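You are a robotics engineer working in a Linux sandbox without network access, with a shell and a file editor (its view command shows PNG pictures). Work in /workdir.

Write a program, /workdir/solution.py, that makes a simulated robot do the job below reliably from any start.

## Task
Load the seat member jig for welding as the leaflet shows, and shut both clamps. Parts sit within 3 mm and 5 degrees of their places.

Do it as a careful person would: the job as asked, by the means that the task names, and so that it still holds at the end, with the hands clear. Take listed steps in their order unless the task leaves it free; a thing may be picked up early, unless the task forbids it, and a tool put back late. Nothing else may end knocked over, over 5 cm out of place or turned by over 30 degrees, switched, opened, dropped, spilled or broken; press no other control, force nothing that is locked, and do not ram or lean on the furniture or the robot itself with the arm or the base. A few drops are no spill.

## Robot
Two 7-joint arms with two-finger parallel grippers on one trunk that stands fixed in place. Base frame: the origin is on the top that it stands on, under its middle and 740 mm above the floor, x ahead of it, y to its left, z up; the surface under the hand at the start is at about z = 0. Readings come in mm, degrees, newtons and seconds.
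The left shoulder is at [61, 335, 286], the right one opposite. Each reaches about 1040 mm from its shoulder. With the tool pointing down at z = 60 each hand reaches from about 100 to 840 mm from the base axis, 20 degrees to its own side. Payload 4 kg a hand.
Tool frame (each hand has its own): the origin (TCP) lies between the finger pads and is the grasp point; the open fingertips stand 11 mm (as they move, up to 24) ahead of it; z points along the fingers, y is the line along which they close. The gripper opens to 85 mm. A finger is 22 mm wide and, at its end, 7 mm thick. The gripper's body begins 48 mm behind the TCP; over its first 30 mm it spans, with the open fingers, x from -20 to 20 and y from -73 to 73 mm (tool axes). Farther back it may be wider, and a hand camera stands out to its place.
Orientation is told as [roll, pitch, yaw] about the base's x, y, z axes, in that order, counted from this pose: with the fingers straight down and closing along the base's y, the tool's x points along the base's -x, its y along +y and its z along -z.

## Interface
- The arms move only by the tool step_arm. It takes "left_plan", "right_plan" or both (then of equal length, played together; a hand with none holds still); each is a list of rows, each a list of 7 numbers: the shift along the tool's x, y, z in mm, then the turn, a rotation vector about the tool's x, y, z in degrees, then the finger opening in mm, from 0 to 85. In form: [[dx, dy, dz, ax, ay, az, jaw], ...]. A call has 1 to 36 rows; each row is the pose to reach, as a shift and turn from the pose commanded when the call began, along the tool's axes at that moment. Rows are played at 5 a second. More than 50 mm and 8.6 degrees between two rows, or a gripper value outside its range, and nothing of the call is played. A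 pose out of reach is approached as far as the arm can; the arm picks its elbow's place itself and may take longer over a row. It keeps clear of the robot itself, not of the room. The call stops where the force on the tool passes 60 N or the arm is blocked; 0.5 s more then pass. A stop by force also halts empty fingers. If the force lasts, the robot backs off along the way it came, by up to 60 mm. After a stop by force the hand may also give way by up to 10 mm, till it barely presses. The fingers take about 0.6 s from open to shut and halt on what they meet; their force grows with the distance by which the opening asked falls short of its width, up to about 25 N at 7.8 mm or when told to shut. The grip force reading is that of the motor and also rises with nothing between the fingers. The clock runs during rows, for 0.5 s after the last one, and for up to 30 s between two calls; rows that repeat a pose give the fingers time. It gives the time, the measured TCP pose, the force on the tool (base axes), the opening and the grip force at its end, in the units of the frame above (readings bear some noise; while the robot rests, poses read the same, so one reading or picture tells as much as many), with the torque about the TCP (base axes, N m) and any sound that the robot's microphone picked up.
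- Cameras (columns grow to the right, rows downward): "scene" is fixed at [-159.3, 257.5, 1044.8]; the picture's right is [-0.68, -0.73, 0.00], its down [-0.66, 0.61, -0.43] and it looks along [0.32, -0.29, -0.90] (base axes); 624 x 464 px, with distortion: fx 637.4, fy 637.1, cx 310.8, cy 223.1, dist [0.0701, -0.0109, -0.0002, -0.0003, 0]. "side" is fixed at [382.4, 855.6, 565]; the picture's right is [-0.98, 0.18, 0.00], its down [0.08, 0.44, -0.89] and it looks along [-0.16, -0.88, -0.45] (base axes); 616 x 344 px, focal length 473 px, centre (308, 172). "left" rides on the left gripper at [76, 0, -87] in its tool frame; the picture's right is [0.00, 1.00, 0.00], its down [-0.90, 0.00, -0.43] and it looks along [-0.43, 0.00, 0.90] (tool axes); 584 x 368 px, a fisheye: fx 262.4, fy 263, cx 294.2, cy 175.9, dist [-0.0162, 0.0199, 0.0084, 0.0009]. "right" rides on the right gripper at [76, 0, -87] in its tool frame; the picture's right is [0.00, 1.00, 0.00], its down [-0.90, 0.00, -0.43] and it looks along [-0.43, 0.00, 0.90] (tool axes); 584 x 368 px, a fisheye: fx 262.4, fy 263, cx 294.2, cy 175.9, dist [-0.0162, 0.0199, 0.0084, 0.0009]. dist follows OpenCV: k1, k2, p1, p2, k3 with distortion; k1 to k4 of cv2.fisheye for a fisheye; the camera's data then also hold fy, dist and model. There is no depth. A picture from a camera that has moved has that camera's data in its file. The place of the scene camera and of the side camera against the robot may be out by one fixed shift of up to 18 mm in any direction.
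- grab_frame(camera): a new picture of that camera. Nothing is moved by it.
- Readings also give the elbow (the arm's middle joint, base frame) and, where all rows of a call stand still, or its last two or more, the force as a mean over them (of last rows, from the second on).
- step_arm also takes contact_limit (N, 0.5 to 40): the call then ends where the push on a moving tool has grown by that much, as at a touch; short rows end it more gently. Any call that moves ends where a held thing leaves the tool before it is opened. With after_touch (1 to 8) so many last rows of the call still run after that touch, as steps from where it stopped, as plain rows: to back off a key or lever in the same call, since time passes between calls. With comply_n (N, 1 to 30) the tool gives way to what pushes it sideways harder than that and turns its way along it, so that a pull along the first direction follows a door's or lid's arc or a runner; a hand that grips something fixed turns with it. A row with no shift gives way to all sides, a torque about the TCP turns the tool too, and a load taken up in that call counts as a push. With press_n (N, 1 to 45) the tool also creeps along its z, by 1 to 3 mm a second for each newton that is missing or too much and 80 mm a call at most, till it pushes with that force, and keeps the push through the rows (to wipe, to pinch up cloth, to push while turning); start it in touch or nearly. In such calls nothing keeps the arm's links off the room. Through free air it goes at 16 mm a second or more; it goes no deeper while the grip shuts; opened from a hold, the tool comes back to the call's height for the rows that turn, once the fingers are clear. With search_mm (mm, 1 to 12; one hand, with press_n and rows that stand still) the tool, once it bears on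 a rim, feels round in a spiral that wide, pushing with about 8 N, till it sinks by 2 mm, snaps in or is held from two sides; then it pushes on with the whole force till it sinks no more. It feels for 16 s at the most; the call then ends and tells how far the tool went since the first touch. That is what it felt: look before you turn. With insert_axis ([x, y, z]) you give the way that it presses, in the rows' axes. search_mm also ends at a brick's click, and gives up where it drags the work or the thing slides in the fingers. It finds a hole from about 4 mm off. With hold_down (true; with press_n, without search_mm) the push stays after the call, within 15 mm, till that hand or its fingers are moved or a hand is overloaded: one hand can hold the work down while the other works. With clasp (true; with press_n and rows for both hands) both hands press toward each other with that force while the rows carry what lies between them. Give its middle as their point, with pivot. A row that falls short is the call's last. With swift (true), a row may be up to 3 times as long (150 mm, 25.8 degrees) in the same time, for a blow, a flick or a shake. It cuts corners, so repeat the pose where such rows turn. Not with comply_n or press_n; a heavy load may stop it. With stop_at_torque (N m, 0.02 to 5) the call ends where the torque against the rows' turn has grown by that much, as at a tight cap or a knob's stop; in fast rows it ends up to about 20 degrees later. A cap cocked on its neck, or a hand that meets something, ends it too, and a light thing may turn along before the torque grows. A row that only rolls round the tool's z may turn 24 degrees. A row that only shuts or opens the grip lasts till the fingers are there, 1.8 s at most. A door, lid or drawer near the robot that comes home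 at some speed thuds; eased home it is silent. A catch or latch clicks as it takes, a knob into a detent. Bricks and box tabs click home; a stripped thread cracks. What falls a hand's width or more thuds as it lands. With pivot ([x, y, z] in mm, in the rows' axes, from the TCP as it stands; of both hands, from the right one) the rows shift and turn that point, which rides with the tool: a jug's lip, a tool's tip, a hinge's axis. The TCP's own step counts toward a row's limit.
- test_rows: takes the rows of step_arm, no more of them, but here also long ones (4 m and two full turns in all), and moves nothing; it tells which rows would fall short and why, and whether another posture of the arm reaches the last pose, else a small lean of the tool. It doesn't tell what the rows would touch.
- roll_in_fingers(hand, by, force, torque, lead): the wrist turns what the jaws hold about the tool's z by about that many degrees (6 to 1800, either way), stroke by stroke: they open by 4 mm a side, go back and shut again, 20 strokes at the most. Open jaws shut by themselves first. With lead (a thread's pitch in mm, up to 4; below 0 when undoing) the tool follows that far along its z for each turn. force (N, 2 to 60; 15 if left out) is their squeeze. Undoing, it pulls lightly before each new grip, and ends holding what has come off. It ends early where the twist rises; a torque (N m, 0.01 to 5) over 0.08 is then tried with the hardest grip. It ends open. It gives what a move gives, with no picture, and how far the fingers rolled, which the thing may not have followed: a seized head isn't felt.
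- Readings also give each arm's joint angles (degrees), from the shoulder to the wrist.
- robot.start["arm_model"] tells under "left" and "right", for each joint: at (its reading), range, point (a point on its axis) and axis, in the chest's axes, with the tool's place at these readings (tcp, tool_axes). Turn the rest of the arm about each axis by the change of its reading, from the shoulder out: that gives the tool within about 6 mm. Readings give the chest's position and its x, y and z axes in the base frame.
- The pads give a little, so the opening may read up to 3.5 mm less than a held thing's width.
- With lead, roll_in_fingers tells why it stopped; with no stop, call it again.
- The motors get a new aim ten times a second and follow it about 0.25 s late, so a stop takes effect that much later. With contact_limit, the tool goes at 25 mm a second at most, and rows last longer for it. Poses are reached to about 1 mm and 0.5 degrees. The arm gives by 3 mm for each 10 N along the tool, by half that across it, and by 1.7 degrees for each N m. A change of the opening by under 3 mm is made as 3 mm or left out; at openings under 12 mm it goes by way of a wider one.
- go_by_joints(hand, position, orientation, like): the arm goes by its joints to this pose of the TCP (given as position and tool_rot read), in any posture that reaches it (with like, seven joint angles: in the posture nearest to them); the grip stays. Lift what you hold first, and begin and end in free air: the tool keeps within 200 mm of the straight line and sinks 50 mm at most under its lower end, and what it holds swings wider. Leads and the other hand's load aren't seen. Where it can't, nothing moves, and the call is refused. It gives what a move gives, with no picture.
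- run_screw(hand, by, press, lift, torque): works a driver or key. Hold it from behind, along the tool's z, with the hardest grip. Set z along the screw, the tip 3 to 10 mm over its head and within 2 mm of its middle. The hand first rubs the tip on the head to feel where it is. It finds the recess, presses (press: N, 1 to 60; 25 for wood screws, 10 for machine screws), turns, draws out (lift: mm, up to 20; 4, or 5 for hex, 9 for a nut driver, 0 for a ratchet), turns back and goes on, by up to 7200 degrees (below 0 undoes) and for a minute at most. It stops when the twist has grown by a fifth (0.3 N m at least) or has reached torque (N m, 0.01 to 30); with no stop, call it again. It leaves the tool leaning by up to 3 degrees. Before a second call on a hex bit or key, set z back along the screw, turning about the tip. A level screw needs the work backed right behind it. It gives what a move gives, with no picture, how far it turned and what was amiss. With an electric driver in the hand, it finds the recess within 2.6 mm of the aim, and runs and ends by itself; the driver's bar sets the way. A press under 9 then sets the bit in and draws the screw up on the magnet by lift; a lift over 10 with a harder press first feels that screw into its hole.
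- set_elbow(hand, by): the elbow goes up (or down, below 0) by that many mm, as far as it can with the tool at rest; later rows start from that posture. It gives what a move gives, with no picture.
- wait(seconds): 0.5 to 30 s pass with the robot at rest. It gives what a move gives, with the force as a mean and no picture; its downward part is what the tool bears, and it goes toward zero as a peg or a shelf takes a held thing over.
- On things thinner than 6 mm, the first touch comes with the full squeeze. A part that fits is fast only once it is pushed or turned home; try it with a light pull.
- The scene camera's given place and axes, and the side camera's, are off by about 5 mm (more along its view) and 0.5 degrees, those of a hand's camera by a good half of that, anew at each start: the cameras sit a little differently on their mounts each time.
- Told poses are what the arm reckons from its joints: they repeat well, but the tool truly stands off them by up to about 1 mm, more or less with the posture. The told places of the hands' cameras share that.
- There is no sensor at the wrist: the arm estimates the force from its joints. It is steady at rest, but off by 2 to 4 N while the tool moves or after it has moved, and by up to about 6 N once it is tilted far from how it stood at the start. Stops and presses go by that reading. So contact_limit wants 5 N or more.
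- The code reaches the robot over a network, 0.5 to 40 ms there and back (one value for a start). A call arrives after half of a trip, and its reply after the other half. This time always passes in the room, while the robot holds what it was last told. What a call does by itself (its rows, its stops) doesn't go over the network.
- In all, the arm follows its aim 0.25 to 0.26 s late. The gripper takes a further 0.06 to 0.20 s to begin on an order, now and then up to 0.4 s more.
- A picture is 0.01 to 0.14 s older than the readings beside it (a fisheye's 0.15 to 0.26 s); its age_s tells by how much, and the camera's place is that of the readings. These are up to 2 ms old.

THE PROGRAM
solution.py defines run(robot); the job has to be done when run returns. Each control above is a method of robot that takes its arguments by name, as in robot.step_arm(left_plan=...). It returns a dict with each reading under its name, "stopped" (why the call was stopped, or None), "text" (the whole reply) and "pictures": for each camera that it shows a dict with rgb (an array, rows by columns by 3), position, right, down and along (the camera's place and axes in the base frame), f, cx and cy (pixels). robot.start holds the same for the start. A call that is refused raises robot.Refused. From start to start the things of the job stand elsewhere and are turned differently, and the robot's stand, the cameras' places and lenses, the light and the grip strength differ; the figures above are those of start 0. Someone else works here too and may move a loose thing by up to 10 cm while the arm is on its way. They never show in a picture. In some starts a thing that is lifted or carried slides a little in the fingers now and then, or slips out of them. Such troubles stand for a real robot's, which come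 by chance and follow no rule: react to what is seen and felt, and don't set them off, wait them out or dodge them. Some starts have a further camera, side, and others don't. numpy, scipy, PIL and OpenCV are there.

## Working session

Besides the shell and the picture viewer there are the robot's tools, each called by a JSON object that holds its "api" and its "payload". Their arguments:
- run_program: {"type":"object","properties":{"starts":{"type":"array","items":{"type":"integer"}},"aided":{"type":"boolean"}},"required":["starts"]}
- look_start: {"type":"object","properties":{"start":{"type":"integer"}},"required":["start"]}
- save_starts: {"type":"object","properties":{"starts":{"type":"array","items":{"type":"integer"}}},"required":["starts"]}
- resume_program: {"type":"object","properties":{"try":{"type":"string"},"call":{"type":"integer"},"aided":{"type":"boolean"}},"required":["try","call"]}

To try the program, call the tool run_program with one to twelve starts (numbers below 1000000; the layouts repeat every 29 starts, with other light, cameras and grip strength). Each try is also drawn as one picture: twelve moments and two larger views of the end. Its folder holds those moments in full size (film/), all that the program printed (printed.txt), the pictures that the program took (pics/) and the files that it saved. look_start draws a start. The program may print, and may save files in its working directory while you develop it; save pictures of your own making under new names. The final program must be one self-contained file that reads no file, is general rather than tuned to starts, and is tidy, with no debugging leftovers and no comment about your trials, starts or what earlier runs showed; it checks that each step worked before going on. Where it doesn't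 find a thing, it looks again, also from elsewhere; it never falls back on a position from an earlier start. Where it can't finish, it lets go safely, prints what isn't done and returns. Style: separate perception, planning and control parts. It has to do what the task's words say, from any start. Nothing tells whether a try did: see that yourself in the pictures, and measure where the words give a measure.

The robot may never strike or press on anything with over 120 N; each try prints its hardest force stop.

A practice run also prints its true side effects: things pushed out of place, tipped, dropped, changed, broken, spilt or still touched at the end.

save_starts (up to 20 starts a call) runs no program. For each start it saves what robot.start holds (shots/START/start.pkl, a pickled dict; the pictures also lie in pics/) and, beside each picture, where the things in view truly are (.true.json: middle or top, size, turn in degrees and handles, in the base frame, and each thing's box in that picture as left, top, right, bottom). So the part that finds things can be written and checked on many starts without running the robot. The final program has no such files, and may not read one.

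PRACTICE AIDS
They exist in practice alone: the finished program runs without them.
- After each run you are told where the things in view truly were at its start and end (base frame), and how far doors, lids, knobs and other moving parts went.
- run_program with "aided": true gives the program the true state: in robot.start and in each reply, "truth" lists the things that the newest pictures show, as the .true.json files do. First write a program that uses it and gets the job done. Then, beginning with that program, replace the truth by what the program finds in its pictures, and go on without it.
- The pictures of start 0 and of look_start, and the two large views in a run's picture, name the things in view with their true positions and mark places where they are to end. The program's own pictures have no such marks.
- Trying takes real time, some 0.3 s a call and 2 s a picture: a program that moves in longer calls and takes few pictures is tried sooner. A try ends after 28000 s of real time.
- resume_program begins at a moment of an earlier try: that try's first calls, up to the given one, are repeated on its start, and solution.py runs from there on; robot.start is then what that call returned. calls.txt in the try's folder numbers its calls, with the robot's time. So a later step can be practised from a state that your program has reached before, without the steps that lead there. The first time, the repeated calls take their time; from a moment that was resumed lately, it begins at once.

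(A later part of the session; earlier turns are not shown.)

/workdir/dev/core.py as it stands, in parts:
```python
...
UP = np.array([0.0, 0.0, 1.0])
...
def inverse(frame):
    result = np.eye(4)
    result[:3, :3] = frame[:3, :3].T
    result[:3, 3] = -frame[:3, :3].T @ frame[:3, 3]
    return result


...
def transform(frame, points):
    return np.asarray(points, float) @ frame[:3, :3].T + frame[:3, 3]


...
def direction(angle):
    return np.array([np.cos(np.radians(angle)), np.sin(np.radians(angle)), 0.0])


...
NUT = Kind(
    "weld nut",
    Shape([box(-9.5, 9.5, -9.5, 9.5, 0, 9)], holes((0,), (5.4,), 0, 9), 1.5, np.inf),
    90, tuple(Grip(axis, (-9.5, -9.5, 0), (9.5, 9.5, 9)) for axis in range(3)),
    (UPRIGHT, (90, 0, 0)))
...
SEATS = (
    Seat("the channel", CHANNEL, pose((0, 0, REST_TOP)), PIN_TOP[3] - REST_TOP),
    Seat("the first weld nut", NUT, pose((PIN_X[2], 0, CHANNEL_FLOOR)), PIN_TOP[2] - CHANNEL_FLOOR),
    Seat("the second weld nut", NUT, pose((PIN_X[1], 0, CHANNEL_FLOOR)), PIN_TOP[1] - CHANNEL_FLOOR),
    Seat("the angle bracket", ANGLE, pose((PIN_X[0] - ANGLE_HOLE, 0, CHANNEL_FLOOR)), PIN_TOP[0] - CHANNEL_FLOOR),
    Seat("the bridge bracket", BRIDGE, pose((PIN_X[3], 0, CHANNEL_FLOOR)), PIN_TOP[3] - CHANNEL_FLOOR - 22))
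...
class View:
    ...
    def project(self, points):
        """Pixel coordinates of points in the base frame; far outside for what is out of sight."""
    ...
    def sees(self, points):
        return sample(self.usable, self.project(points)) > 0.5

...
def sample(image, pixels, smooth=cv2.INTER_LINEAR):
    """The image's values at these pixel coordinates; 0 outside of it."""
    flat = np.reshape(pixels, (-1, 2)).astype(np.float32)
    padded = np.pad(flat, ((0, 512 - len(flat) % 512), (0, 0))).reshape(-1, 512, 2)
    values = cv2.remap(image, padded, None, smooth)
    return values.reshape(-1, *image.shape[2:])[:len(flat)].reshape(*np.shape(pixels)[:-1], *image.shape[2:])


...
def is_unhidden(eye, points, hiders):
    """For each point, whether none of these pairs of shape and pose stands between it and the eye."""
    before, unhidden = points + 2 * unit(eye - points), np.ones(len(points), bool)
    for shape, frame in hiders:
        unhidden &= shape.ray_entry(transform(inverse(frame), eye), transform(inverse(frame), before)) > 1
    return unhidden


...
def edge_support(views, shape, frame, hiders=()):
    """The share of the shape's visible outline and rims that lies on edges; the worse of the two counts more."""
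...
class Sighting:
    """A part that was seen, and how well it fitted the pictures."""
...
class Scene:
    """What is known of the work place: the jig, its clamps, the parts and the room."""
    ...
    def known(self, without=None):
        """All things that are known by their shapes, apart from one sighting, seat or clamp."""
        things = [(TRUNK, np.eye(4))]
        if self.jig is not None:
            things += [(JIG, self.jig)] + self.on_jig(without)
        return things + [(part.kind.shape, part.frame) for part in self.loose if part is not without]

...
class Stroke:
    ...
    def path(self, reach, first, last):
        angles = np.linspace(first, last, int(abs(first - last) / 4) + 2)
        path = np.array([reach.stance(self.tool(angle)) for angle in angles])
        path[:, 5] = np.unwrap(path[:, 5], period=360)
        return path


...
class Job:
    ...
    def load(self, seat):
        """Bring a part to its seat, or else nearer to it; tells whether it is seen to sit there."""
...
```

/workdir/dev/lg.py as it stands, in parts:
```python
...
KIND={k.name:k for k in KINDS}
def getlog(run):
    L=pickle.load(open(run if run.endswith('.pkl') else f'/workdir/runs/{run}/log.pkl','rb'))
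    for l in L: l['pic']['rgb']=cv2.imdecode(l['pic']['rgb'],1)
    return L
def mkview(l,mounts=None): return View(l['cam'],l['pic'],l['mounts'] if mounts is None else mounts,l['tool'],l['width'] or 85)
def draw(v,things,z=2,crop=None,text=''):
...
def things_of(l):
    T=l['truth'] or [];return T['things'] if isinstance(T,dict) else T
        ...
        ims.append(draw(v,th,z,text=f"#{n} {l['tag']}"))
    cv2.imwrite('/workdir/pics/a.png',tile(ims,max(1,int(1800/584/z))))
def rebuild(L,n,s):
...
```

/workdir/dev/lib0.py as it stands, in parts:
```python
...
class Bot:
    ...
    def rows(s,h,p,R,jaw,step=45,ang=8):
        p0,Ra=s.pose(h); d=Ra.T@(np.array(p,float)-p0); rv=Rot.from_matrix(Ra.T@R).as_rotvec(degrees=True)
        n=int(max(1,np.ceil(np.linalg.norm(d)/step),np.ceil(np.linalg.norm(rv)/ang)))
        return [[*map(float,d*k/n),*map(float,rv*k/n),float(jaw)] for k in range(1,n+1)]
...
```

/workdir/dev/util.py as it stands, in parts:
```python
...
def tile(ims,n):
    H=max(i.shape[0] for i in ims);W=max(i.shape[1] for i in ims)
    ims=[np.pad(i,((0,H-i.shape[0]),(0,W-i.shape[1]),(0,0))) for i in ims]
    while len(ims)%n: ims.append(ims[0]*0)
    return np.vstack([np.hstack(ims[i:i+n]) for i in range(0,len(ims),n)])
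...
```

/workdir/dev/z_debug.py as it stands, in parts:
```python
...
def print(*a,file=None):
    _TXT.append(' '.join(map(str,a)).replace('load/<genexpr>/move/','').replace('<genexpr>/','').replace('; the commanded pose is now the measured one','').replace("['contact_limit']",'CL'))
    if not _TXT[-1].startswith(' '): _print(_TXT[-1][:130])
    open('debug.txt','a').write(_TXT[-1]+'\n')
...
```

```bash
cd /workdir; grep -v "^  t=" runs/034_start141/debug.txt | cut -c1-200 | grep -v "approach.*NONE\|seated weld\|held weld" | sed -n 8,200p | cut -c1-190
```

```text
  approach channel entry 45 goal tilt 0 1 left axis 1 skew 0 gap 80.0 [-0. -0. 86.] [-0.  0. 45.] 1s
  #19 confirm channel [ 0.4  0.5  0.  -0.  -0.   0. ] 0.84
  #20 gripped channel [-0.   0.3 -0.1 -0.  -0.  -0.1] true-est [ 0.6 -0.6  0.5] tilt 0 support 0.76
  #21 held channel change [-0.1  0.  -0.4  0.  -0.2 -0.2] support 0.81 true-est [1.  0.  0.1] tilt 0
  #22 held channel change [-0.1 -0.4 -0.1 -0.   0.2 -0.1] support 0.8 true-est [ 0.2 -0.6 -0.1] tilt 0
  #23 seated channel 0.8 [-0.1 -0.4  0.2 -0.   0.   0. ] true-est [ 0.7 -0.4  0.2] tilt 0
  approach weld nut entry 19 goal tilt 0 4 left axis 1 skew 0 gap 41.0 [ 0.  0. 83.] [  0.   0. 135.] 2s
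  #24 confirm weld nut [ 0.7 -0.4 -0.   0.  -0.  -2.4] 0.7
  #25 gripped weld nut [-0.3 -0.  -0.   0.   0.   0. ] true-est [ 0.5 -0.2  0.5] tilt 0 support 0.59
INJECTED drop of weld nut at [-59.  10. 118.]
  #[29, 30] finds [] true {((-292.0, 52.0, 5.0), 0), ((-46.0, 10.0, 48.0), 90)}
  #[29, 30, 31, 32, 33] finds [('weld ', 90, [-46.0, 10.0, 48.0], 0.57)] true {((-292.0, 52.0, 5.0), 0), ((-46.0, 10.0, 48.0), 90)}
  #[34, 35, 36] confirm_find ('weld ', 90, [-46.0, 9.0, 48.0], 0.61)
drag ('weld ', 90, [-46.0, 9.0, 48.0], 0.61) -31 False 0s
  #37 confirm weld nut [-0.   1.   0.1 -1.  -0.   0. ] 0.54
  nudge way [(-25.3, 21.5, 79.0, 29), (-47.0, 9.2, 79.0, 29)]
  ended [-44.8  10.3  79. ] 29
shove ('weld ', 90, [-46.0, 9.0, 48.0], 0.61) -31 True 1s
  #[42, 43] finds [] true {((-65.0, -1.0, 48.0), 90), ((-292.0, 52.0, 5.0), 0)}
  #[42, 43, 44, 45, 46] finds [('weld ', 90, [-66.0, -0.0, 48.0], 0.69), ('weld ', 90, [-65.0, -0.0, 40.0], 0.47)] true {((-65.0, -1.0, 48.0), 90), ((-292.0, 52.0, 5.0), 0)}
  #[47, 48, 49] confirm_find ('weld ', 90, [-66.0, -0.0, 47.0], 0.68)
  approach weld nut entry 0 goal tilt 90 9 left axis 2 skew -36 gap 24.571220220006786 [  -0.  -36. -134.] [-0. 54. 60.] 1s
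  #50 confirm weld nut [ 0.  -0.5 -0.6 -4.  -0.  -0. ] 0.51
  #51 gripped weld nut [0. 0. 0. 0. 0. 0.] true-est [-2.5 -2.4  1.7] tilt 90 support 0.59
lifting the weld nut was stopped
  #[55, 56] finds [] true {((-63.0, -0.0, 48.0), 90), ((-292.0, 52.0, 5.0), 0)}
  #[55, 56, 57, 58, 59] finds [('weld ', 90, [-63.0, 0.0, 47.0], 0.65)] true {((-63.0, -0.0, 48.0), 90), ((-292.0, 52.0, 5.0), 0)}
  #[60, 61, 62] confirm_find ('weld ', 90, [-63.0, 0.0, 47.0], 0.69)
  approach weld nut entry 0 goal tilt 90 9 left axis 2 skew 0 gap 21.0 [   0.   -0. -140.] [ -0.   0. 180.] 2s
  #63 confirm weld nut [ 0.   0.  -0.5  0.   0.1 -0. ] 0.79
  #64 gripped weld nut [ 0.3  0.  -0.   0.  -0.   0. ] true-est [0.6 0.5 0.6] tilt 90 support 0.5
  #[66, 67] finds [('weld ', 90, [-60.0, -141.0, 9.0], 0.67)] true {((-59.0, -141.0, 10.0), 90), ((-292.0, 52.0, 5.0), 0)}
  #[68, 69, 70] confirm_find ('weld ', 90, [-59.0, -141.0, 9.0], 0.7)
  approach weld nut entry 19 goal tilt 0 4 left axis 0 skew 0 gap 41.0 [  0. -24. 148.] [  0. -24. 135.] 2s
  #71 confirm weld nut [-0.6 -0.3 -0.   0.  -0.   4.8] 0.63
  #72 gripped weld nut [ 0.1  0.3  0.1 -0.  -0.   0. ] true-est [ 0.4 -0.4  0.5] tilt 1 support 0.86
lifting the weld nut was stopped
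  #[73, 74] finds [('weld ', 90, [-290.0, 12.0, 9.0], 0.74)] true {((-59.0, -141.0, 10.0), 90), ((-289.0, 12.0, 10.0), 90)}
  #[75, 76, 77] confirm_find ('weld ', 90, [-290.0, 13.0, 9.0], 0.72)
  approach weld nut entry 19 goal tilt 0 4 left axis 1 skew 0 gap 41.0 [-0. 36. 90.] [  0. -54. 135.] 1s
  #78 confirm weld nut [-0.  -0.7  0.7 -0.3 -0.  -0. ] 0.57
  #79 gripped weld nut [-0.  -0.1 -0.1 -0.  -0.   0. ] true-est [ 0.  -1.3  1.1] tilt 90 support 0.81
the weld nut doesn't go down to its place
  #[87, 88] finds [('weld ', 0, [-0.0, -155.0, 4.0], 0.68)] true set()
  #[89, 90, 91] confirm_find ('weld ', 0, [-0.0, -155.0, 4.0], 0.7)
  approach weld nut entry 19 goal tilt 0 4 left axis 1 skew 0 gap 41.0 [  0.  -0. 135.] [  0.   0. 135.] 0s
  #92 confirm weld nut [-0.4 -0.4 -0.   0.   0.   0. ] 0.7
  #93 gripped weld nut [-0.1 -0.1  0.  -0.   0.  -0. ] true-est [ 1.3 -0.5  1. ] tilt 180 support 0.85
drag ('weld ', 90, [-290.0, 13.0, 9.0], 0.72) -30 False 0s
  #100 confirm weld nut [ 0.  -0.2  0.8 -0.4  0.  -0. ] 0.65
  nudge way [(-296.1, -12.6, 26.3, -14), (-285.0, 28.9, 26.3, -14)]
  ended [-285.4   26.3   26.4] -15
shove ('weld ', 90, [-290.0, 13.0, 9.0], 0.72) -28 True 3s
  #[102, 103] finds [('weld ', 90, [-282.0, 51.0, 9.0], 0.68)] true {((3.0, -1.0, 43.0), 180), ((-281.0, 51.0, 10.0), 90)}
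  #[104, 105, 106] confirm_find ('weld ', 90, [-282.0, 51.0, 10.0], 0.71)
drag ('weld ', 90, [-282.0, 51.0, 10.0], 0.71) -29 False 0s
  #107 confirm weld nut [-0.  -0.3  0.2 -3.8  0.   0. ] 0.72
  nudge way [(-300.1, 41.6, 26.7, 118), (-262.2, 62.1, 26.7, 118)]
  ended [-265.    60.9   26.7] 118
shove ('weld ', 90, [-282.0, 51.0, 10.0], 0.71) -29 True 2s
  #[109, 110] finds [('weld ', 90, [-247.0, 70.0, 9.0], 0.71), ('weld ', 90, [-282.0, 207.0, 10.0], 0.53)] true {((3.0, -1.0, 43.0), 180), ((-247.0, 69.0, 10.0), 90)}
  #[111, 112, 113] confirm_find ('weld ', 90, [-247.0, 70.0, 10.0], 0.74)
drag ('weld ', 90, [-247.0, 70.0, 10.0], 0.74) -29 False 0s
  #114 confirm weld nut [-0.  -0.1 -0.4 -0.2 -0.   0. ] 0.58
  nudge way [(-230.6, 79.1, 26.9, -149), (-267.8, 57.6, 26.9, -149)]
  ended [-265.1   58.5   26.8] -149
shove ('weld ', 90, [-247.0, 70.0, 10.0], 0.74) -29 True 2s
  #[116, 117] finds [('weld ', 90, [-282.0, 50.0, 9.0], 0.68)] true {((3.0, -1.0, 43.0), 180), ((-281.0, 48.0, 10.0), 90)}
  #[118, 119, 120] confirm_find ('weld ', 90, [-282.0, 49.0, 10.0], 0.68)
  approach weld nut entry 0 goal tilt 90 7 right axis 2 skew 0 gap 31.0 [  0.  -0. 166.] [ -0.   0. 150.] 1s
  #121 confirm weld nut [ 0.2 -0.   0.1  0.   0.9  0. ] 0.79
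  #122 gripped weld nut [-0.4 -0.   0.   0.   0.   0. ] true-est [ 0.8 -0.5  0.1] tilt 90 support 0.71
  #[124, 125] finds [('weld ', 90, [-340.0, -140.0, 9.0], 0.7)] true {((3.0, -1.0, 43.0), 180), ((-340.0, -141.0, 10.0), 90)}
  #[126, 127, 128] confirm_find ('weld ', 90, [-340.0, -140.0, 10.0], 0.77)
  approach weld nut entry 0 goal tilt 0 36 right axis 1 skew 45 gap 48.8700576850888 [ -0.  48. -75.] [  0. -42. 120.] 0s
  #129 confirm weld nut [-0.  -0.5 -0.1 -1.1 -0.  -0. ] 0.7
  #130 gripped weld nut NONE true-est [0.2 1.4 0.3] tilt 88 support 0.3
the fingers didn't get hold of the weld nut
  #[131, 132] finds [('weld ', 90, [-338.0, -138.0, 9.0], 0.71)] true {((3.0, -1.0, 43.0), 180), ((-338.0, -139.0, 10.0), 90)}
  #[133, 134, 135] confirm_find ('weld ', 90, [-338.0, -138.0, 9.0], 0.75)
  approach weld nut entry 19 goal tilt 0 4 left axis 0 skew 0 gap 41.0 [-0. 36. 13.] [  0. -54. 135.] 1s
  #136 confirm weld nut [ 0.3 -0.   0.9  0.  -1.1 -0. ] 0.57
  #137 gripped weld nut [-0.  -0.  -0.1  0.  -0.  -0. ] true-est [-0.  -0.   0.6] tilt 90 support 0.78
INJECTED drop of weld nut at [-15. -12. 119.]
  #[141, 142] finds [] true {((3.0, -1.0, 43.0), 180), ((-17.0, -3.0, 43.0), 0)}
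  #[141, 142, 143, 144, 145] finds [('weld ', 0, [-18.0, -2.0, 42.0], 0.63)] true {((3.0, -1.0, 43.0), 180), ((-17.0, -3.0, 43.0), 0)}
  #[146, 147, 148] confirm_find ('weld ', 0, [-18.0, -2.0, 42.0], 0.64)
  #149 confirm weld nut [ 0.2  1.7 -0.   0.   0.  -1.3] 0.59
  nudge way [(-17.2, -0.9, 71.7, -84), (-17.2, -14.5, 71.7, -90)]
  ended [-16.1 -14.2  71.1] -90
drag ('weld ', 0, [-18.0, -2.0, 42.0], 0.64) 6 True 11s
  #[154, 155] finds [] true {((3.0, -1.0, 43.0), 180), ((-17.0, -12.0, 43.0), 0)}
  #[154, 155, 156, 157, 158] finds [('weld ', 0, [-17.0, -12.0, 41.0], 0.68)] true {((3.0, -1.0, 43.0), 180), ((-17.0, -12.0, 43.0), 0)}
  #[159, 160, 161] confirm_find ('weld ', 0, [-17.0, -13.0, 42.0], 0.67)
  #162 confirm weld nut [-0.2  0.4 -0.  -0.  -0.   0.4] 0.79
  nudge way [(-21.3, -14.4, 71.7, -177), (-21.3, -17.7, 71.7, -179), (-67.3, -17.8, 71.7, -179), (-67.2, 1.5, 71.7, 135)]
  ended [-66.   -1.2  71.1] 135
drag ('weld ', 0, [-17.0, -13.0, 42.0], 0.67) 2 True 6s
  #[167, 168] finds [] true {((2.0, 0.0, 43.0), 180), ((-53.0, -9.0, 43.0), 0)}
  #[167, 168, 169, 170, 171] finds [('weld ', 0, [-54.0, -9.0, 43.0], 0.7)] true {((2.0, 0.0, 43.0), 180), ((-53.0, -9.0, 43.0), 0)}
  #[172, 173, 174] confirm_find ('weld ', 0, [-54.0, -9.0, 42.0], 0.69)
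  #175 confirm weld nut [-0.  -0.4 -0.  -0.  -0.   3.2] 0.63
  nudge way [(-53.7, -9.3, 71.7, -69), (-62.8, -0.3, 71.7, -103)]
  ended [-60.9  -1.6  71.1] -103
drag ('weld ', 0, [-54.0, -9.0, 42.0], 0.69) -11 True 2s
  #[180, 181] finds [('weld ', 90, [-148.0, 139.0, 10.0], 0.58)] true {((-59.0, -2.0, 43.0), 0), ((2.0, 0.0, 43.0), 180)}
  #[182, 183, 184] confirm_find ('weld ', 96, [-149.0, 142.0, 14.0], 0.51)
  untangled right [ 86.5 -35.   98.9  72.1  35.2  99.5 -29. ] -> [-45.5  18.6   7.1  70.6  -2.3  90.9   2.2]
  approach weld nut entry 0 goal tilt 90 11 right axis 0 skew 0 gap 31.0 [ -24.   22. -142.] [  0.  30. 180.] 7s
  #185 confirm weld nut [ 3.7 -1.2  2.1 -2.6 -6.5  0.7] 0.62
  #186 gripped weld nut [0. 0. 0. 0. 0. 0.] true-est [164.5 -40.1  29.5] tilt 0 support 0.78
the fingers didn't get hold of the weld nut
  #[187, 188] finds [('weld ', 90, [-139.0, 159.0, 10.0], 0.57)] true {((-59.0, -2.0, 43.0), 0), ((2.0, 0.0, 43.0), 180)}
  unreachable ch/look_round/look_at/go right [196. 380. 215.  -0. -15. 420.] 26 row 26: the arm would meet the other arm; short by 35.0 mm and 0.0 degrees; another posture of the a [  60.   
  #[189, 190, 191] confirm_find REJECTED
  #[187, 188, 192, 193, 194] finds [('weld ', 90, [-138.0, 166.0, 12.0], 0.54), ('weld ', 90, [-137.0, 180.0, 12.0], 0.51), ('weld ', 90, [-136.0, 190.0, 11.0], 0.47)] true {((-59.0, -2.0, 4
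  #[195, 196, 197] confirm_find ('weld ', 90, [-139.0, 164.0, 9.0], 0.53)
drag ('weld ', 90, [-139.0, 164.0, 9.0], 0.53) -6 False 0s
shove ('weld ', 90, [-139.0, 164.0, 9.0], 0.53) -6 False 2s
  unreachable in/look_round/look_at/go right [193. 384. 214.  -0.  15. 240.] 15 row 13: the arm would meet the other arm; short by 8.0 mm and 7.0 degrees; no clear posture reaches  [  73.   
  unreachable in/look_round/look_at/go right [193. 384. 214.  -0.  15. 240.] 16 row 14: the arm would meet the other arm; short by 10.0 mm and 7.0 degrees; no clear posture reaches [  73.   
  unreachable in/look_round/look_at/go right [193. 384. 214.  -0.  15. 240.] 16 row 16: the arm would meet the other arm; short by 7.0 mm and 1.0 degrees; no clear posture reaches  [  73.   
  unreachable in/look_round/look_at/go right [160. 371. 284.   0. -15. 405.] 17 row 11: the arm would meet the other arm; short by 8.0 mm and 7.0 degrees; no clear posture reaches  [77. 52. 
  unreachable in/look_round/look_at/go right [160. 371. 284.   0. -15. 405.] 17 row 10: the arm would meet the other arm; short by 7.0 mm and 6.0 degrees; no clear posture reaches  [77. 52. 
  unreachable in/look_round/look_at/go right [160. 371. 284.   0. -15. 405.] 17 row 17: the arm would meet the other arm; short by 42.0 mm and 0.0 degrees; no clear posture reaches [77. 52. 
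  unreachable in/look_round/look_at/go right [193. 384. 214.  -0. -15. 420.] 23 row 23: the arm would meet the other arm; short by 10.0 mm and 5.0 degrees; no clear posture reaches [77. 52. 
  unreachable in/look_round/look_at/go right [193. 384. 214.  -0. -15. 420.] 23 row 23: the arm would meet the other arm; short by 11.0 mm and 5.0 degrees; no clear posture reaches [77. 52. 
  unreachable in/look_round/look_at/go right [193. 384. 214.  -0. -15. 420.] 24 row 24: the arm would meet the other arm; short by 10.0 mm and 4.0 degrees; no clear posture reaches [77. 52. 
  unreachable in/look_round/look_at/go right [178. 358. 284.  -0. -15. 420.] 18 row 12: the arm would meet the other arm; short by 11.0 mm and 12.0 degrees; another posture of the  [77. 52. 
  unreachable in/look_round/look_at/go right [178. 358. 284.  -0. -15. 420.] 18 row 10: the arm would meet the other arm; short by 5.0 mm and 5.0 degrees; another posture of the ar [77. 52. 
  unreachable in/look_round/look_at/go right [178. 358. 284.  -0. -15. 420.] 19 row 15: the arm would meet the other arm; short by 11.0 mm and 13.0 degrees; another posture of the  [77. 52. 
  unreachable in/look_round/look_at/go right [156. 321. 381.  -0. -15. 420.] 18 row 13: the arm would meet the other arm; short by 12.0 mm and 10.0 degrees; no clear posture reache [77. 52. 
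  unreachable in/look_round/look_at/go right [156. 321. 381.  -0. -15. 420.] 18 row 12: the arm would meet the other arm; short by 8.0 mm and 7.0 degrees; no clear posture reaches  [77. 52. 
  unreachable in/look_round/look_at/go right [156. 321. 381.  -0. -15. 420.] 19 row 14: the arm would meet the other arm; short by 6.0 mm and 4.0 degrees; no clear posture reaches  [77. 52. 
  unreachable gs/look_round/look_at/go right [193. 384. 206.  -0.  15. 240.] 16 row 14: the arm would meet the other arm; short by 14.0 mm and 12.0 degrees; no clear posture reache [  78.   
  unreachable gs/look_round/look_at/go right [193. 384. 206.  -0.  15. 240.] 16 row 16: the arm would meet the other arm; short by 13.0 mm and 0.0 degrees; no clear posture reaches [  78.   
  unreachable gs/look_round/look_at/go right [193. 384. 206.  -0.  15. 240.] 16 row 13: the arm would meet the other arm; short by 3.0 mm and 3.0 degrees; no clear posture reaches  [  78.   
  #[201, 202] finds [('weld ', 90, [-139.0, 161.0, 10.0], 0.52)] true {((-59.0, -2.0, 43.0), 0), ((2.0, 0.0, 43.0), 180)}
  #[203, 204, 205] confirm_find ('weld ', 90, [-139.0, 158.0, 12.0], 0.51)
  approach weld nut entry 0 goal tilt 90 11 right axis 0 skew 36 gap 48.53924268668099 [  -0.   54. -102.] [   0.   54. -120.] 5s
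  #206 confirm weld nut [-1.  -0.  -0.6 -0.   7.3 -0. ] 0.34
  #207 gripped weld nut [0. 0. 0. 0. 0. 0.] true-est [170.1 -57.4  31.1] tilt 0 support 0.78
the fingers didn't get hold of the weld nut
  untangled right [ 13.4  33.3 -71.4  68.3  31.6  98.4 -26. ] -> [51.4 19.   2.1 70.  -0.5 91.3  0.6]
  #[208, 209] finds [] true {((-59.0, -2.0, 43.0), 0), ((2.0, 0.0, 43.0), 180)}
  unreachable gs/look_round/look_at/go right [175. 378. 264.   0. -15. 405.] 27 row 21: the arm would meet the other arm; short by 15.0 mm and 14.0 degrees; no clear posture reache [  80.   
  unreachable gs/look_round/look_at/go right [175. 378. 264.   0. -15. 405.] 32 row 26: the arm would meet the other arm; short by 15.0 mm and 14.0 degrees; no clear posture reache [  80.   
  unreachable gs/look_round/look_at/go right [175. 378. 264.   0. -15. 405.] 32 row 31: the arm would meet the other arm; short by 8.0 mm and 0.0 degrees; no clear posture reaches  [  80.   
  unreachable gs/look_round/look_at/go right [175. 378. 264.   0. -15. 405.] 29 row 23: the arm would meet the other arm; short by 15.0 mm and 14.0 degrees; no clear posture reache [  62.   
  unreachable gs/look_round/look_at/go right [175. 378. 264.   0. -15. 405.] 36 row 35: the arm would meet the other arm; short by 8.0 mm and 0.0 degrees; no clear posture reaches  [  62.   
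  unreachable gs/look_round/look_at/go right [175. 378. 264.   0. -15. 405.] 34 row 33: the arm would meet the other arm; short by 8.0 mm and 0.0 degrees; no clear posture reaches  [  62.   
  unreachable gs/look_round/look_at/go right [189. 367. 264.  -0. -15. 420.] 30 row 23: the arm would meet the other arm; short by 13.0 mm and 15.0 degrees; another posture of the  [  62.   
  unreachable gs/look_round/look_at/go right [189. 367. 264.  -0. -15. 420.] 32 row 27: the arm would meet the other arm; short by 4.0 mm and 4.0 degrees; another posture of the ar [  62.   
  #[208, 209, 210, 211, 212] finds [('weld ', 90, [-98.0, 186.0, 10.0], 0.49), ('weld ', 90, [-105.0, 182.0, 12.0], 0.47)] true {((-59.0, -2.0, 43.0), 0), ((2.0, 0.0, 43.0), 180)}
  #[] confirm_find REJECTED
  untangled right [ 87.  -43.   85.7  71.7  45.1 106.2 -37. ] -> [-45.7  18.5   6.6  70.7  -2.   90.8   1.8]
  #[] confirm_find REJECTED
  #[213, 214, 215, 216, 217] finds [] true {((-59.0, -2.0, 43.0), 0), ((2.0, 0.0, 43.0), 180)}
  #[218, 219, 220, 221] finds [('weld ', 0, [-60.0, -2.0, 42.0], 0.68)] true {((-59.0, -2.0, 43.0), 0), ((2.0, 0.0, 43.0), 180)}
  #[222, 223, 224] confirm_find ('weld ', 0, [-60.0, -2.0, 42.0], 0.67)
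  approach weld nut entry 19 goal tilt 0 4 left axis 0 skew 0 gap 31.0 [ -0.  12. 101.] [  0.  12. 135.] 1s
  #225 confirm weld nut [-0.3  0.4 -0.   0.  -0.   0.1] 0.72
  #226 gripped weld nut [-0.  -0.1 -0.  -0.  -0.  -0. ] true-est [ 0.9 -0.8  0.6] tilt 0 support 0.61
practice ends here
 Traceback (most recent call last):
  File "solution.py", line 2613, in run
    job.do()
    ~~~~~~^^
  File "solution.py", line 2578, in do
    insist(f"loading {seat.name}", 16, self.load, seat)
    ~~~~~~^^^^^^^^^^^^^^^^^^^^^^^^^^^^^^^^^^^^^^^^^^^^^
  File "solution.py", line 2603, in insist
    if step(*arguments):
       ~~~~^^^^^^^^^^^^
  File "solution.py", line 2770, in _ld
    if seat.kind is ANGLE: raise Impasse('practice ends here')
                           ^^^^^^^^^^^^^^^^^^^^^^^^^^^^^^^^^^^
<run_path>.Impasse: practice ends here

Not done: loading the angle bracket, loading the bridge bracket, shutting the red clamp, shutting the yellow clamp
cpu 748 longest 22
```

```bash
cd /workdir; cat > dev/t70.py <<'E'
from lg import *
import glob,re
out=[]
for d in sorted(glob.glob('/workdir/runs/02[016789]*')+glob.glob('/workdir/runs/017*')+glob.glob('/workdir/runs/03[34]*')):
    if not os.path.exists(d+'/debug.txt'): continue
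    ev=[(eval(m.group(1)),m.group(2)) for m in re.finditer(r"#(\[[\d, ]+\]) confirm_find (\(.*\))",open(d+'/debug.txt').read())]
    if not ev: continue
    L=pickle.load(open(d+'/log.pkl','rb'));run=d.split('/')[-1]
    for ns,desc in ev:
        desc=eval(desc.replace('np.float64',''));n=ns[-1]
        if n+1>=len(L): continue
        l=L[n+1];c=[(k,f) for k,f in l['loose'] if k[:5]==desc[0] and np.linalg.norm(transform(inverse(l['jig'])@f,KIND[k].shape.middle)-desc[2])<2]
        if not c: continue
        k,f=c[0];m=transform(f,KIND[k].shape.middle)
        T=[t for x in L[ns[0]:n+1] for t in things_of(x) if k in t['name']]
        if not any(x['truth'] for x in L): continue
        err=min([np.linalg.norm(m-t['centre']) for t in T],default=999)
        out.append(dict(run=run,ns=ns,kind=k,frame=f,score=desc[3],err=err,desc=desc,L=[{a:b for a,b in L[i].items() if a!='room'} for i in ns]))
    print(run,len(ev),flush=True)
pickle.dump(out,open('/workdir/data/finds.pkl','wb'))
for k in KIND: print(k,sum(o['kind']==k and o['err']<12 for o in out),[(o['run'],o['ns'][0],o['desc'][1:]) for o in out if o['kind']==k and o['err']>=12])
E
cd dev; sed -i '1a import os' t70.py; timeout 560 python t70.py | tail -6
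```

```text
020_start104 5
020_start105 8
020_start106 3
020_start107 6
020_start108 1
020_start109 7Traceback (most recent call last):
  File "/workdir/dev/t70.py", line 9, in <module>
    L=pickle.load(open(d+'/log.pkl','rb'));run=d.split('/')[-1]
                  ~~~~^^^^^^^^^^^^^^^^^^^
FileNotFoundError: [Errno 2] No such file or directory: '/workdir/runs/021_start101/log.pkl'
```

```bash
cd /workdir/dev; sed -i "s#if not os.path.exists(d+'/debug.txt'): continue#if not os.path.exists(d+'/debug.txt') or not os.path.exists(d+'/log.pkl'): continue#" t70.py; timeout 560 python t70.py | tail -4
```

```text
channel 50 [('021_start109', 33, (180, [-9.0, -101.0, 8.0], 0.7)), ('021_start109', 40, (180, [-8.0, -104.0, 8.0], 0.71)), ('021_start109', 54, (180, [-9.0, -103.0, 8.0], 0.7)), ('021_start109', 61, (180, [-7.0, -101.0, 8.0], 0.69)), ('021_start111', 45, (180, [60.0, -200.0, 8.0], 0.58))]
bridge bracket 29 [('020_start101', 71, (180, [88.0, -174.0, 13.0], 0.75)), ('020_start101', 77, (180, [87.0, -174.0, 13.0], 0.83)), ('020_start105', 87, (180, [73.0, -145.0, 13.0], 0.8)), ('026_start101', 68, (180, [132.0, -242.0, 14.0], 0.84)), ('026_start102', 55, (180, [80.0, -187.0, 13.0], 0.81)), ('033_start137', 82, (180, [55.0, -144.0, 13.0], 0.8))]
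angle bracket 35 []
weld nut 123 [('017_start0', 45, (0, [-157.0, -89.0, 5.0], 0.59)), ('017_start28', 51, (0, [-25.0, -82.0, 4.0], 0.67)), ('020_start103', 29, (83, [108.0, 124.0, 12.0], 0.52)), ('033_start131', 85, (0, [80.0, -140.0, 4.0], 0.8)), ('034_start139', 65, (94, [-88.0, 103.0, 12.0], 0.51)), ('034_start140', 53, (70, [-176.0, 121.0, 14.0], 0.53)), ('034_start140', 67, (90, [-232.0, 141.0, 11.0], 0.49)), ('034_start140', 85, (90, [-232.0, 143.0, 11.0], 0.53)), ('034_start140', 102, (90, [-434.0, 98.0, 13.0], 0.49)), ('034_start140', 113, (89, [-433.0, 93.0, 13.0], 0.53)), ('034_start140', 120, (2, [-594.0, -52.0, 7.0], 0.61)), ('034_start140', 134, (0, [-594.0, -52.0, 7.0], 0.62)), ('034_start140', 148, (0, [-595.0, -52.0, 7.0], 0.59)), ('034_start140', 162, (0, [-595.0, -108.0, 6.0], 0.55)), ('034_start140', 173, (0, [-596.0, -108.0, 6.0], 0.55)), ('034_start140', 184, (0, [-595.0, -108.0, 6.0], 0.53)), ('034_start140', 192, (0, [-596.0, -108.0, 5.0], 0.53)), ('034_start140', 203, (0, [-595.0, -53.0, 7.0], 0.6)), ('034_start140', 217, (0, [-594.0, -53.0, 7.0], 0.61)), ('034_start140', 228, (0, [-595.0, -108.0, 7.0], 0.54)), ('034_start141', 89, (0, [-0.0, -155.0, 4.0], 0.7)), ('034_start141', 182, (96, [-149.0, 142.0, 14.0], 0.51)), ('034_start141', 195, (90, [-139.0, 164.0, 9.0], 0.53)), ('034_start141', 203, (90, [-139.0, 158.0, 12.0], 0.51))]
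```

```bash
cd /workdir/dev; cat > t71.py <<'E'
from lg import *
O=pickle.load(open('/workdir/data/finds.pkl','rb'));ims=[];rows=[]
def share_clear(views,kind,frame,known):
    middle=transform(frame,kind.shape.middle)
    ring=np.array([middle*(1,1,0)+(kind.shape.radius+gap)*direction(a) for a in range(0,360,10) for gap in (8,16)])
    hiders=known+[(kind.shape,frame)]
    bare=np.concatenate([sample(v.bare,v.project(ring))[v.sees(ring)&is_unhidden(v.eye,ring+.5*UP,hiders)] for v in views])
    return (bare>.5).mean() if len(bare) else 1, len(bare)/len(ring)/len(views)
for o in O:
    for l in o['L']: l['pic']['rgb']=cv2.imdecode(l['pic']['rgb'],1)
    l=o['L'][-1];sc=Scene();sc.jig=l['jig'];sc.clamps=l['clamps'];sc.loose=[Sighting(KIND[k],f,1) for k,f in l['loose']]
    sc.seated={st:Sighting(st.kind,l['seated'][st.name],1) for st in SEATS if st.name in l['seated']}
    V=[mkview(x) for x in o['L']];K=KIND[o['kind']]
    b,told=share_clear(V,K,o['frame'],sc.known());sup=edge_support(V,K.shape,o['frame'],sc.known())
    rows.append((b,told,sup,o))
    if 12<o['err']<900 and K is NUT and len(ims)<18: ims.append(draw(V[0],[(K.shape,o['frame'])],3,(transform(o['frame'],K.shape.middle),145,145),f"{o['run'][-3:]} #{o['ns'][0]} b{b:.2f}"))
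    for x in o['L']: x['pic']['rgb']=None
for b,told,sup,o in sorted(rows,key=lambda r:r[0]):
    if b<.8 or 12<o['err']<900 or o['score']<.6: print(f"{b:.2f} told {told:.2f} sup {sup:.2f}",'FALSE' if 12<o['err']<900 else '?' if o['err']>900 else '     ',o['run'],o['ns'][0],o['desc'])
cv2.imwrite('/workdir/pics/a.png',tile(ims,6))
E
timeout 560 python t71.py
```

```text
0.42 told 0.98 sup 0.54 FALSE 034_start140 53 ('weld ', 70, [-176.0, 121.0, 14.0], 0.53)
0.48 told 1.00 sup 0.57 FALSE 034_start140 162 ('weld ', 0, [-595.0, -108.0, 6.0], 0.55)
0.50 told 1.00 sup 0.56 FALSE 034_start140 184 ('weld ', 0, [-595.0, -108.0, 6.0], 0.53)
0.50 told 0.98 sup 0.67 FALSE 034_start140 120 ('weld ', 2, [-594.0, -52.0, 7.0], 0.61)
0.50 told 1.00 sup 0.58 FALSE 034_start140 173 ('weld ', 0, [-596.0, -108.0, 6.0], 0.55)
0.50 told 0.99 sup 0.55 FALSE 034_start140 228 ('weld ', 0, [-595.0, -108.0, 7.0], 0.54)
0.54 told 0.97 sup 0.69 FALSE 034_start140 203 ('weld ', 0, [-595.0, -53.0, 7.0], 0.6)
0.54 told 0.96 sup 0.68 FALSE 034_start140 148 ('weld ', 0, [-595.0, -52.0, 7.0], 0.59)
0.54 told 1.00 sup 0.50 FALSE 034_start140 192 ('weld ', 0, [-596.0, -108.0, 5.0], 0.53)
0.55 told 0.96 sup 0.70 FALSE 034_start140 134 ('weld ', 0, [-594.0, -52.0, 7.0], 0.62)
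0.55 told 0.96 sup 0.69 FALSE 034_start140 217 ('weld ', 0, [-594.0, -53.0, 7.0], 0.61)
0.56 told 0.95 sup 0.54 FALSE 034_start140 85 ('weld ', 90, [-232.0, 143.0, 11.0], 0.53)
0.59 told 0.20 sup 0.75       026_start110 31 ('weld ', 0, [-95.0, -47.0, 21.0], 0.77)
0.64 told 0.97 sup 0.50 FALSE 034_start140 67 ('weld ', 90, [-232.0, 141.0, 11.0], 0.49)
0.64 told 0.97 sup 0.55 FALSE 034_start141 195 ('weld ', 90, [-139.0, 164.0, 9.0], 0.53)
0.65 told 0.94 sup 0.52 FALSE 034_start139 65 ('weld ', 94, [-88.0, 103.0, 12.0], 0.51)
0.65 told 0.41 sup 0.83       026_start104 24 ('weld ', 0, [-54.0, -58.0, 20.0], 0.82)
0.66 told 0.96 sup 0.58 FALSE 020_start103 29 ('weld ', 83, [108.0, 124.0, 12.0], 0.52)
0.67 told 0.93 sup 0.57 FALSE 034_start140 102 ('weld ', 90, [-434.0, 98.0, 13.0], 0.49)
0.67 told 0.30 sup 0.68       021_start110 30 ('weld ', 90, [-91.0, -49.0, 25.0], 0.71)
0.68 told 0.93 sup 0.55 FALSE 034_start140 113 ('weld ', 89, [-433.0, 93.0, 13.0], 0.53)
0.68 told 0.91 sup 0.52 FALSE 034_start141 182 ('weld ', 96, [-149.0, 142.0, 14.0], 0.51)
0.69 told 0.88 sup 0.82       027_start103 48 ('angle', 0, [-284.0, 81.0, 21.0], 0.81)
0.69 told 0.42 sup 0.84       020_start104 24 ('weld ', 0, [-65.0, -58.0, 21.0], 0.82)
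0.70 told 0.75 sup 0.74       033_start137 22 ('chann', 0, [80.0, -219.0, 8.0], 0.76)
0.70 told 0.94 sup 0.51 FALSE 034_start141 203 ('weld ', 90, [-139.0, 158.0, 12.0], 0.51)
0.75 told 0.50 sup 0.57       027_start111 22 ('chann', 180, [105.0, -129.0, 9.0], 0.59)
0.77 told 0.83 sup 0.78       033_start137 28 ('chann', 0, [131.0, -224.0, 8.0], 0.8)
0.79 told 0.90 sup 0.80       027_start103 41 ('angle', 0, [-285.0, 56.0, 21.0], 0.79)
0.80 told 0.75 sup 0.76       033_start137 36 ('chann', 0, [80.0, -220.0, 8.0], 0.79)
0.81 told 0.67 sup 0.55       021_start111 85 ('chann', 180, [60.0, -201.0, 9.0], 0.57)
0.82 told 0.68 sup 0.55       021_start111 61 ('chann', 180, [60.0, -200.0, 8.0], 0.58)
0.82 told 0.68 sup 0.56       021_start111 93 ('chann', 180, [60.0, -200.0, 8.0], 0.58)
0.82 told 0.67 sup 0.55       021_start111 69 ('chann', 180, [60.0, -200.0, 9.0], 0.57)
0.82 told 0.67 sup 0.56       021_start111 109 ('chann', 180, [60.0, -200.0, 9.0], 0.57)
0.82 told 0.67 sup 0.56 ? 021_start111 45 ('chann', 180, [60.0, -200.0, 8.0], 0.58)
0.83 told 0.67 sup 0.55       021_start111 101 ('chann', 180, [59.0, -200.0, 9.0], 0.57)
0.83 told 0.66 sup 0.56       021_start111 53 ('chann', 180, [60.0, -200.0, 9.0], 0.58)
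0.83 told 0.67 sup 0.56       021_start111 77 ('chann', 180, [59.0, -200.0, 8.0], 0.58)
0.85 told 0.40 sup 0.71       021_start108 59 ('angle', 22, [-2.0, -87.0, 30.0], 0.58)
0.88 told 0.88 sup 0.70 ? 017_start0 45 ('weld ', 0, [-157.0, -89.0, 5.0], 0.59)
0.90 told 0.45 sup 0.58       033_start133 27 ('chann', 0, [0.0, -124.0, 11.0], 0.56)
0.90 told 0.53 sup 0.53       033_start133 40 ('chann', 164, [37.0, -127.0, 17.0], 0.47)
0.95 told 0.98 sup 0.57       021_start107 85 ('angle', 145, [-166.0, -127.0, 1.0], 0.55)
0.97 told 0.55 sup 0.55       020_start101 30 ('chann', 0, [6.0, -167.0, 9.0], 0.55)
0.99 told 0.69 sup 0.83       020_start107 40 ('bridg', 0, [216.0, -81.0, 13.0], 0.52)
```

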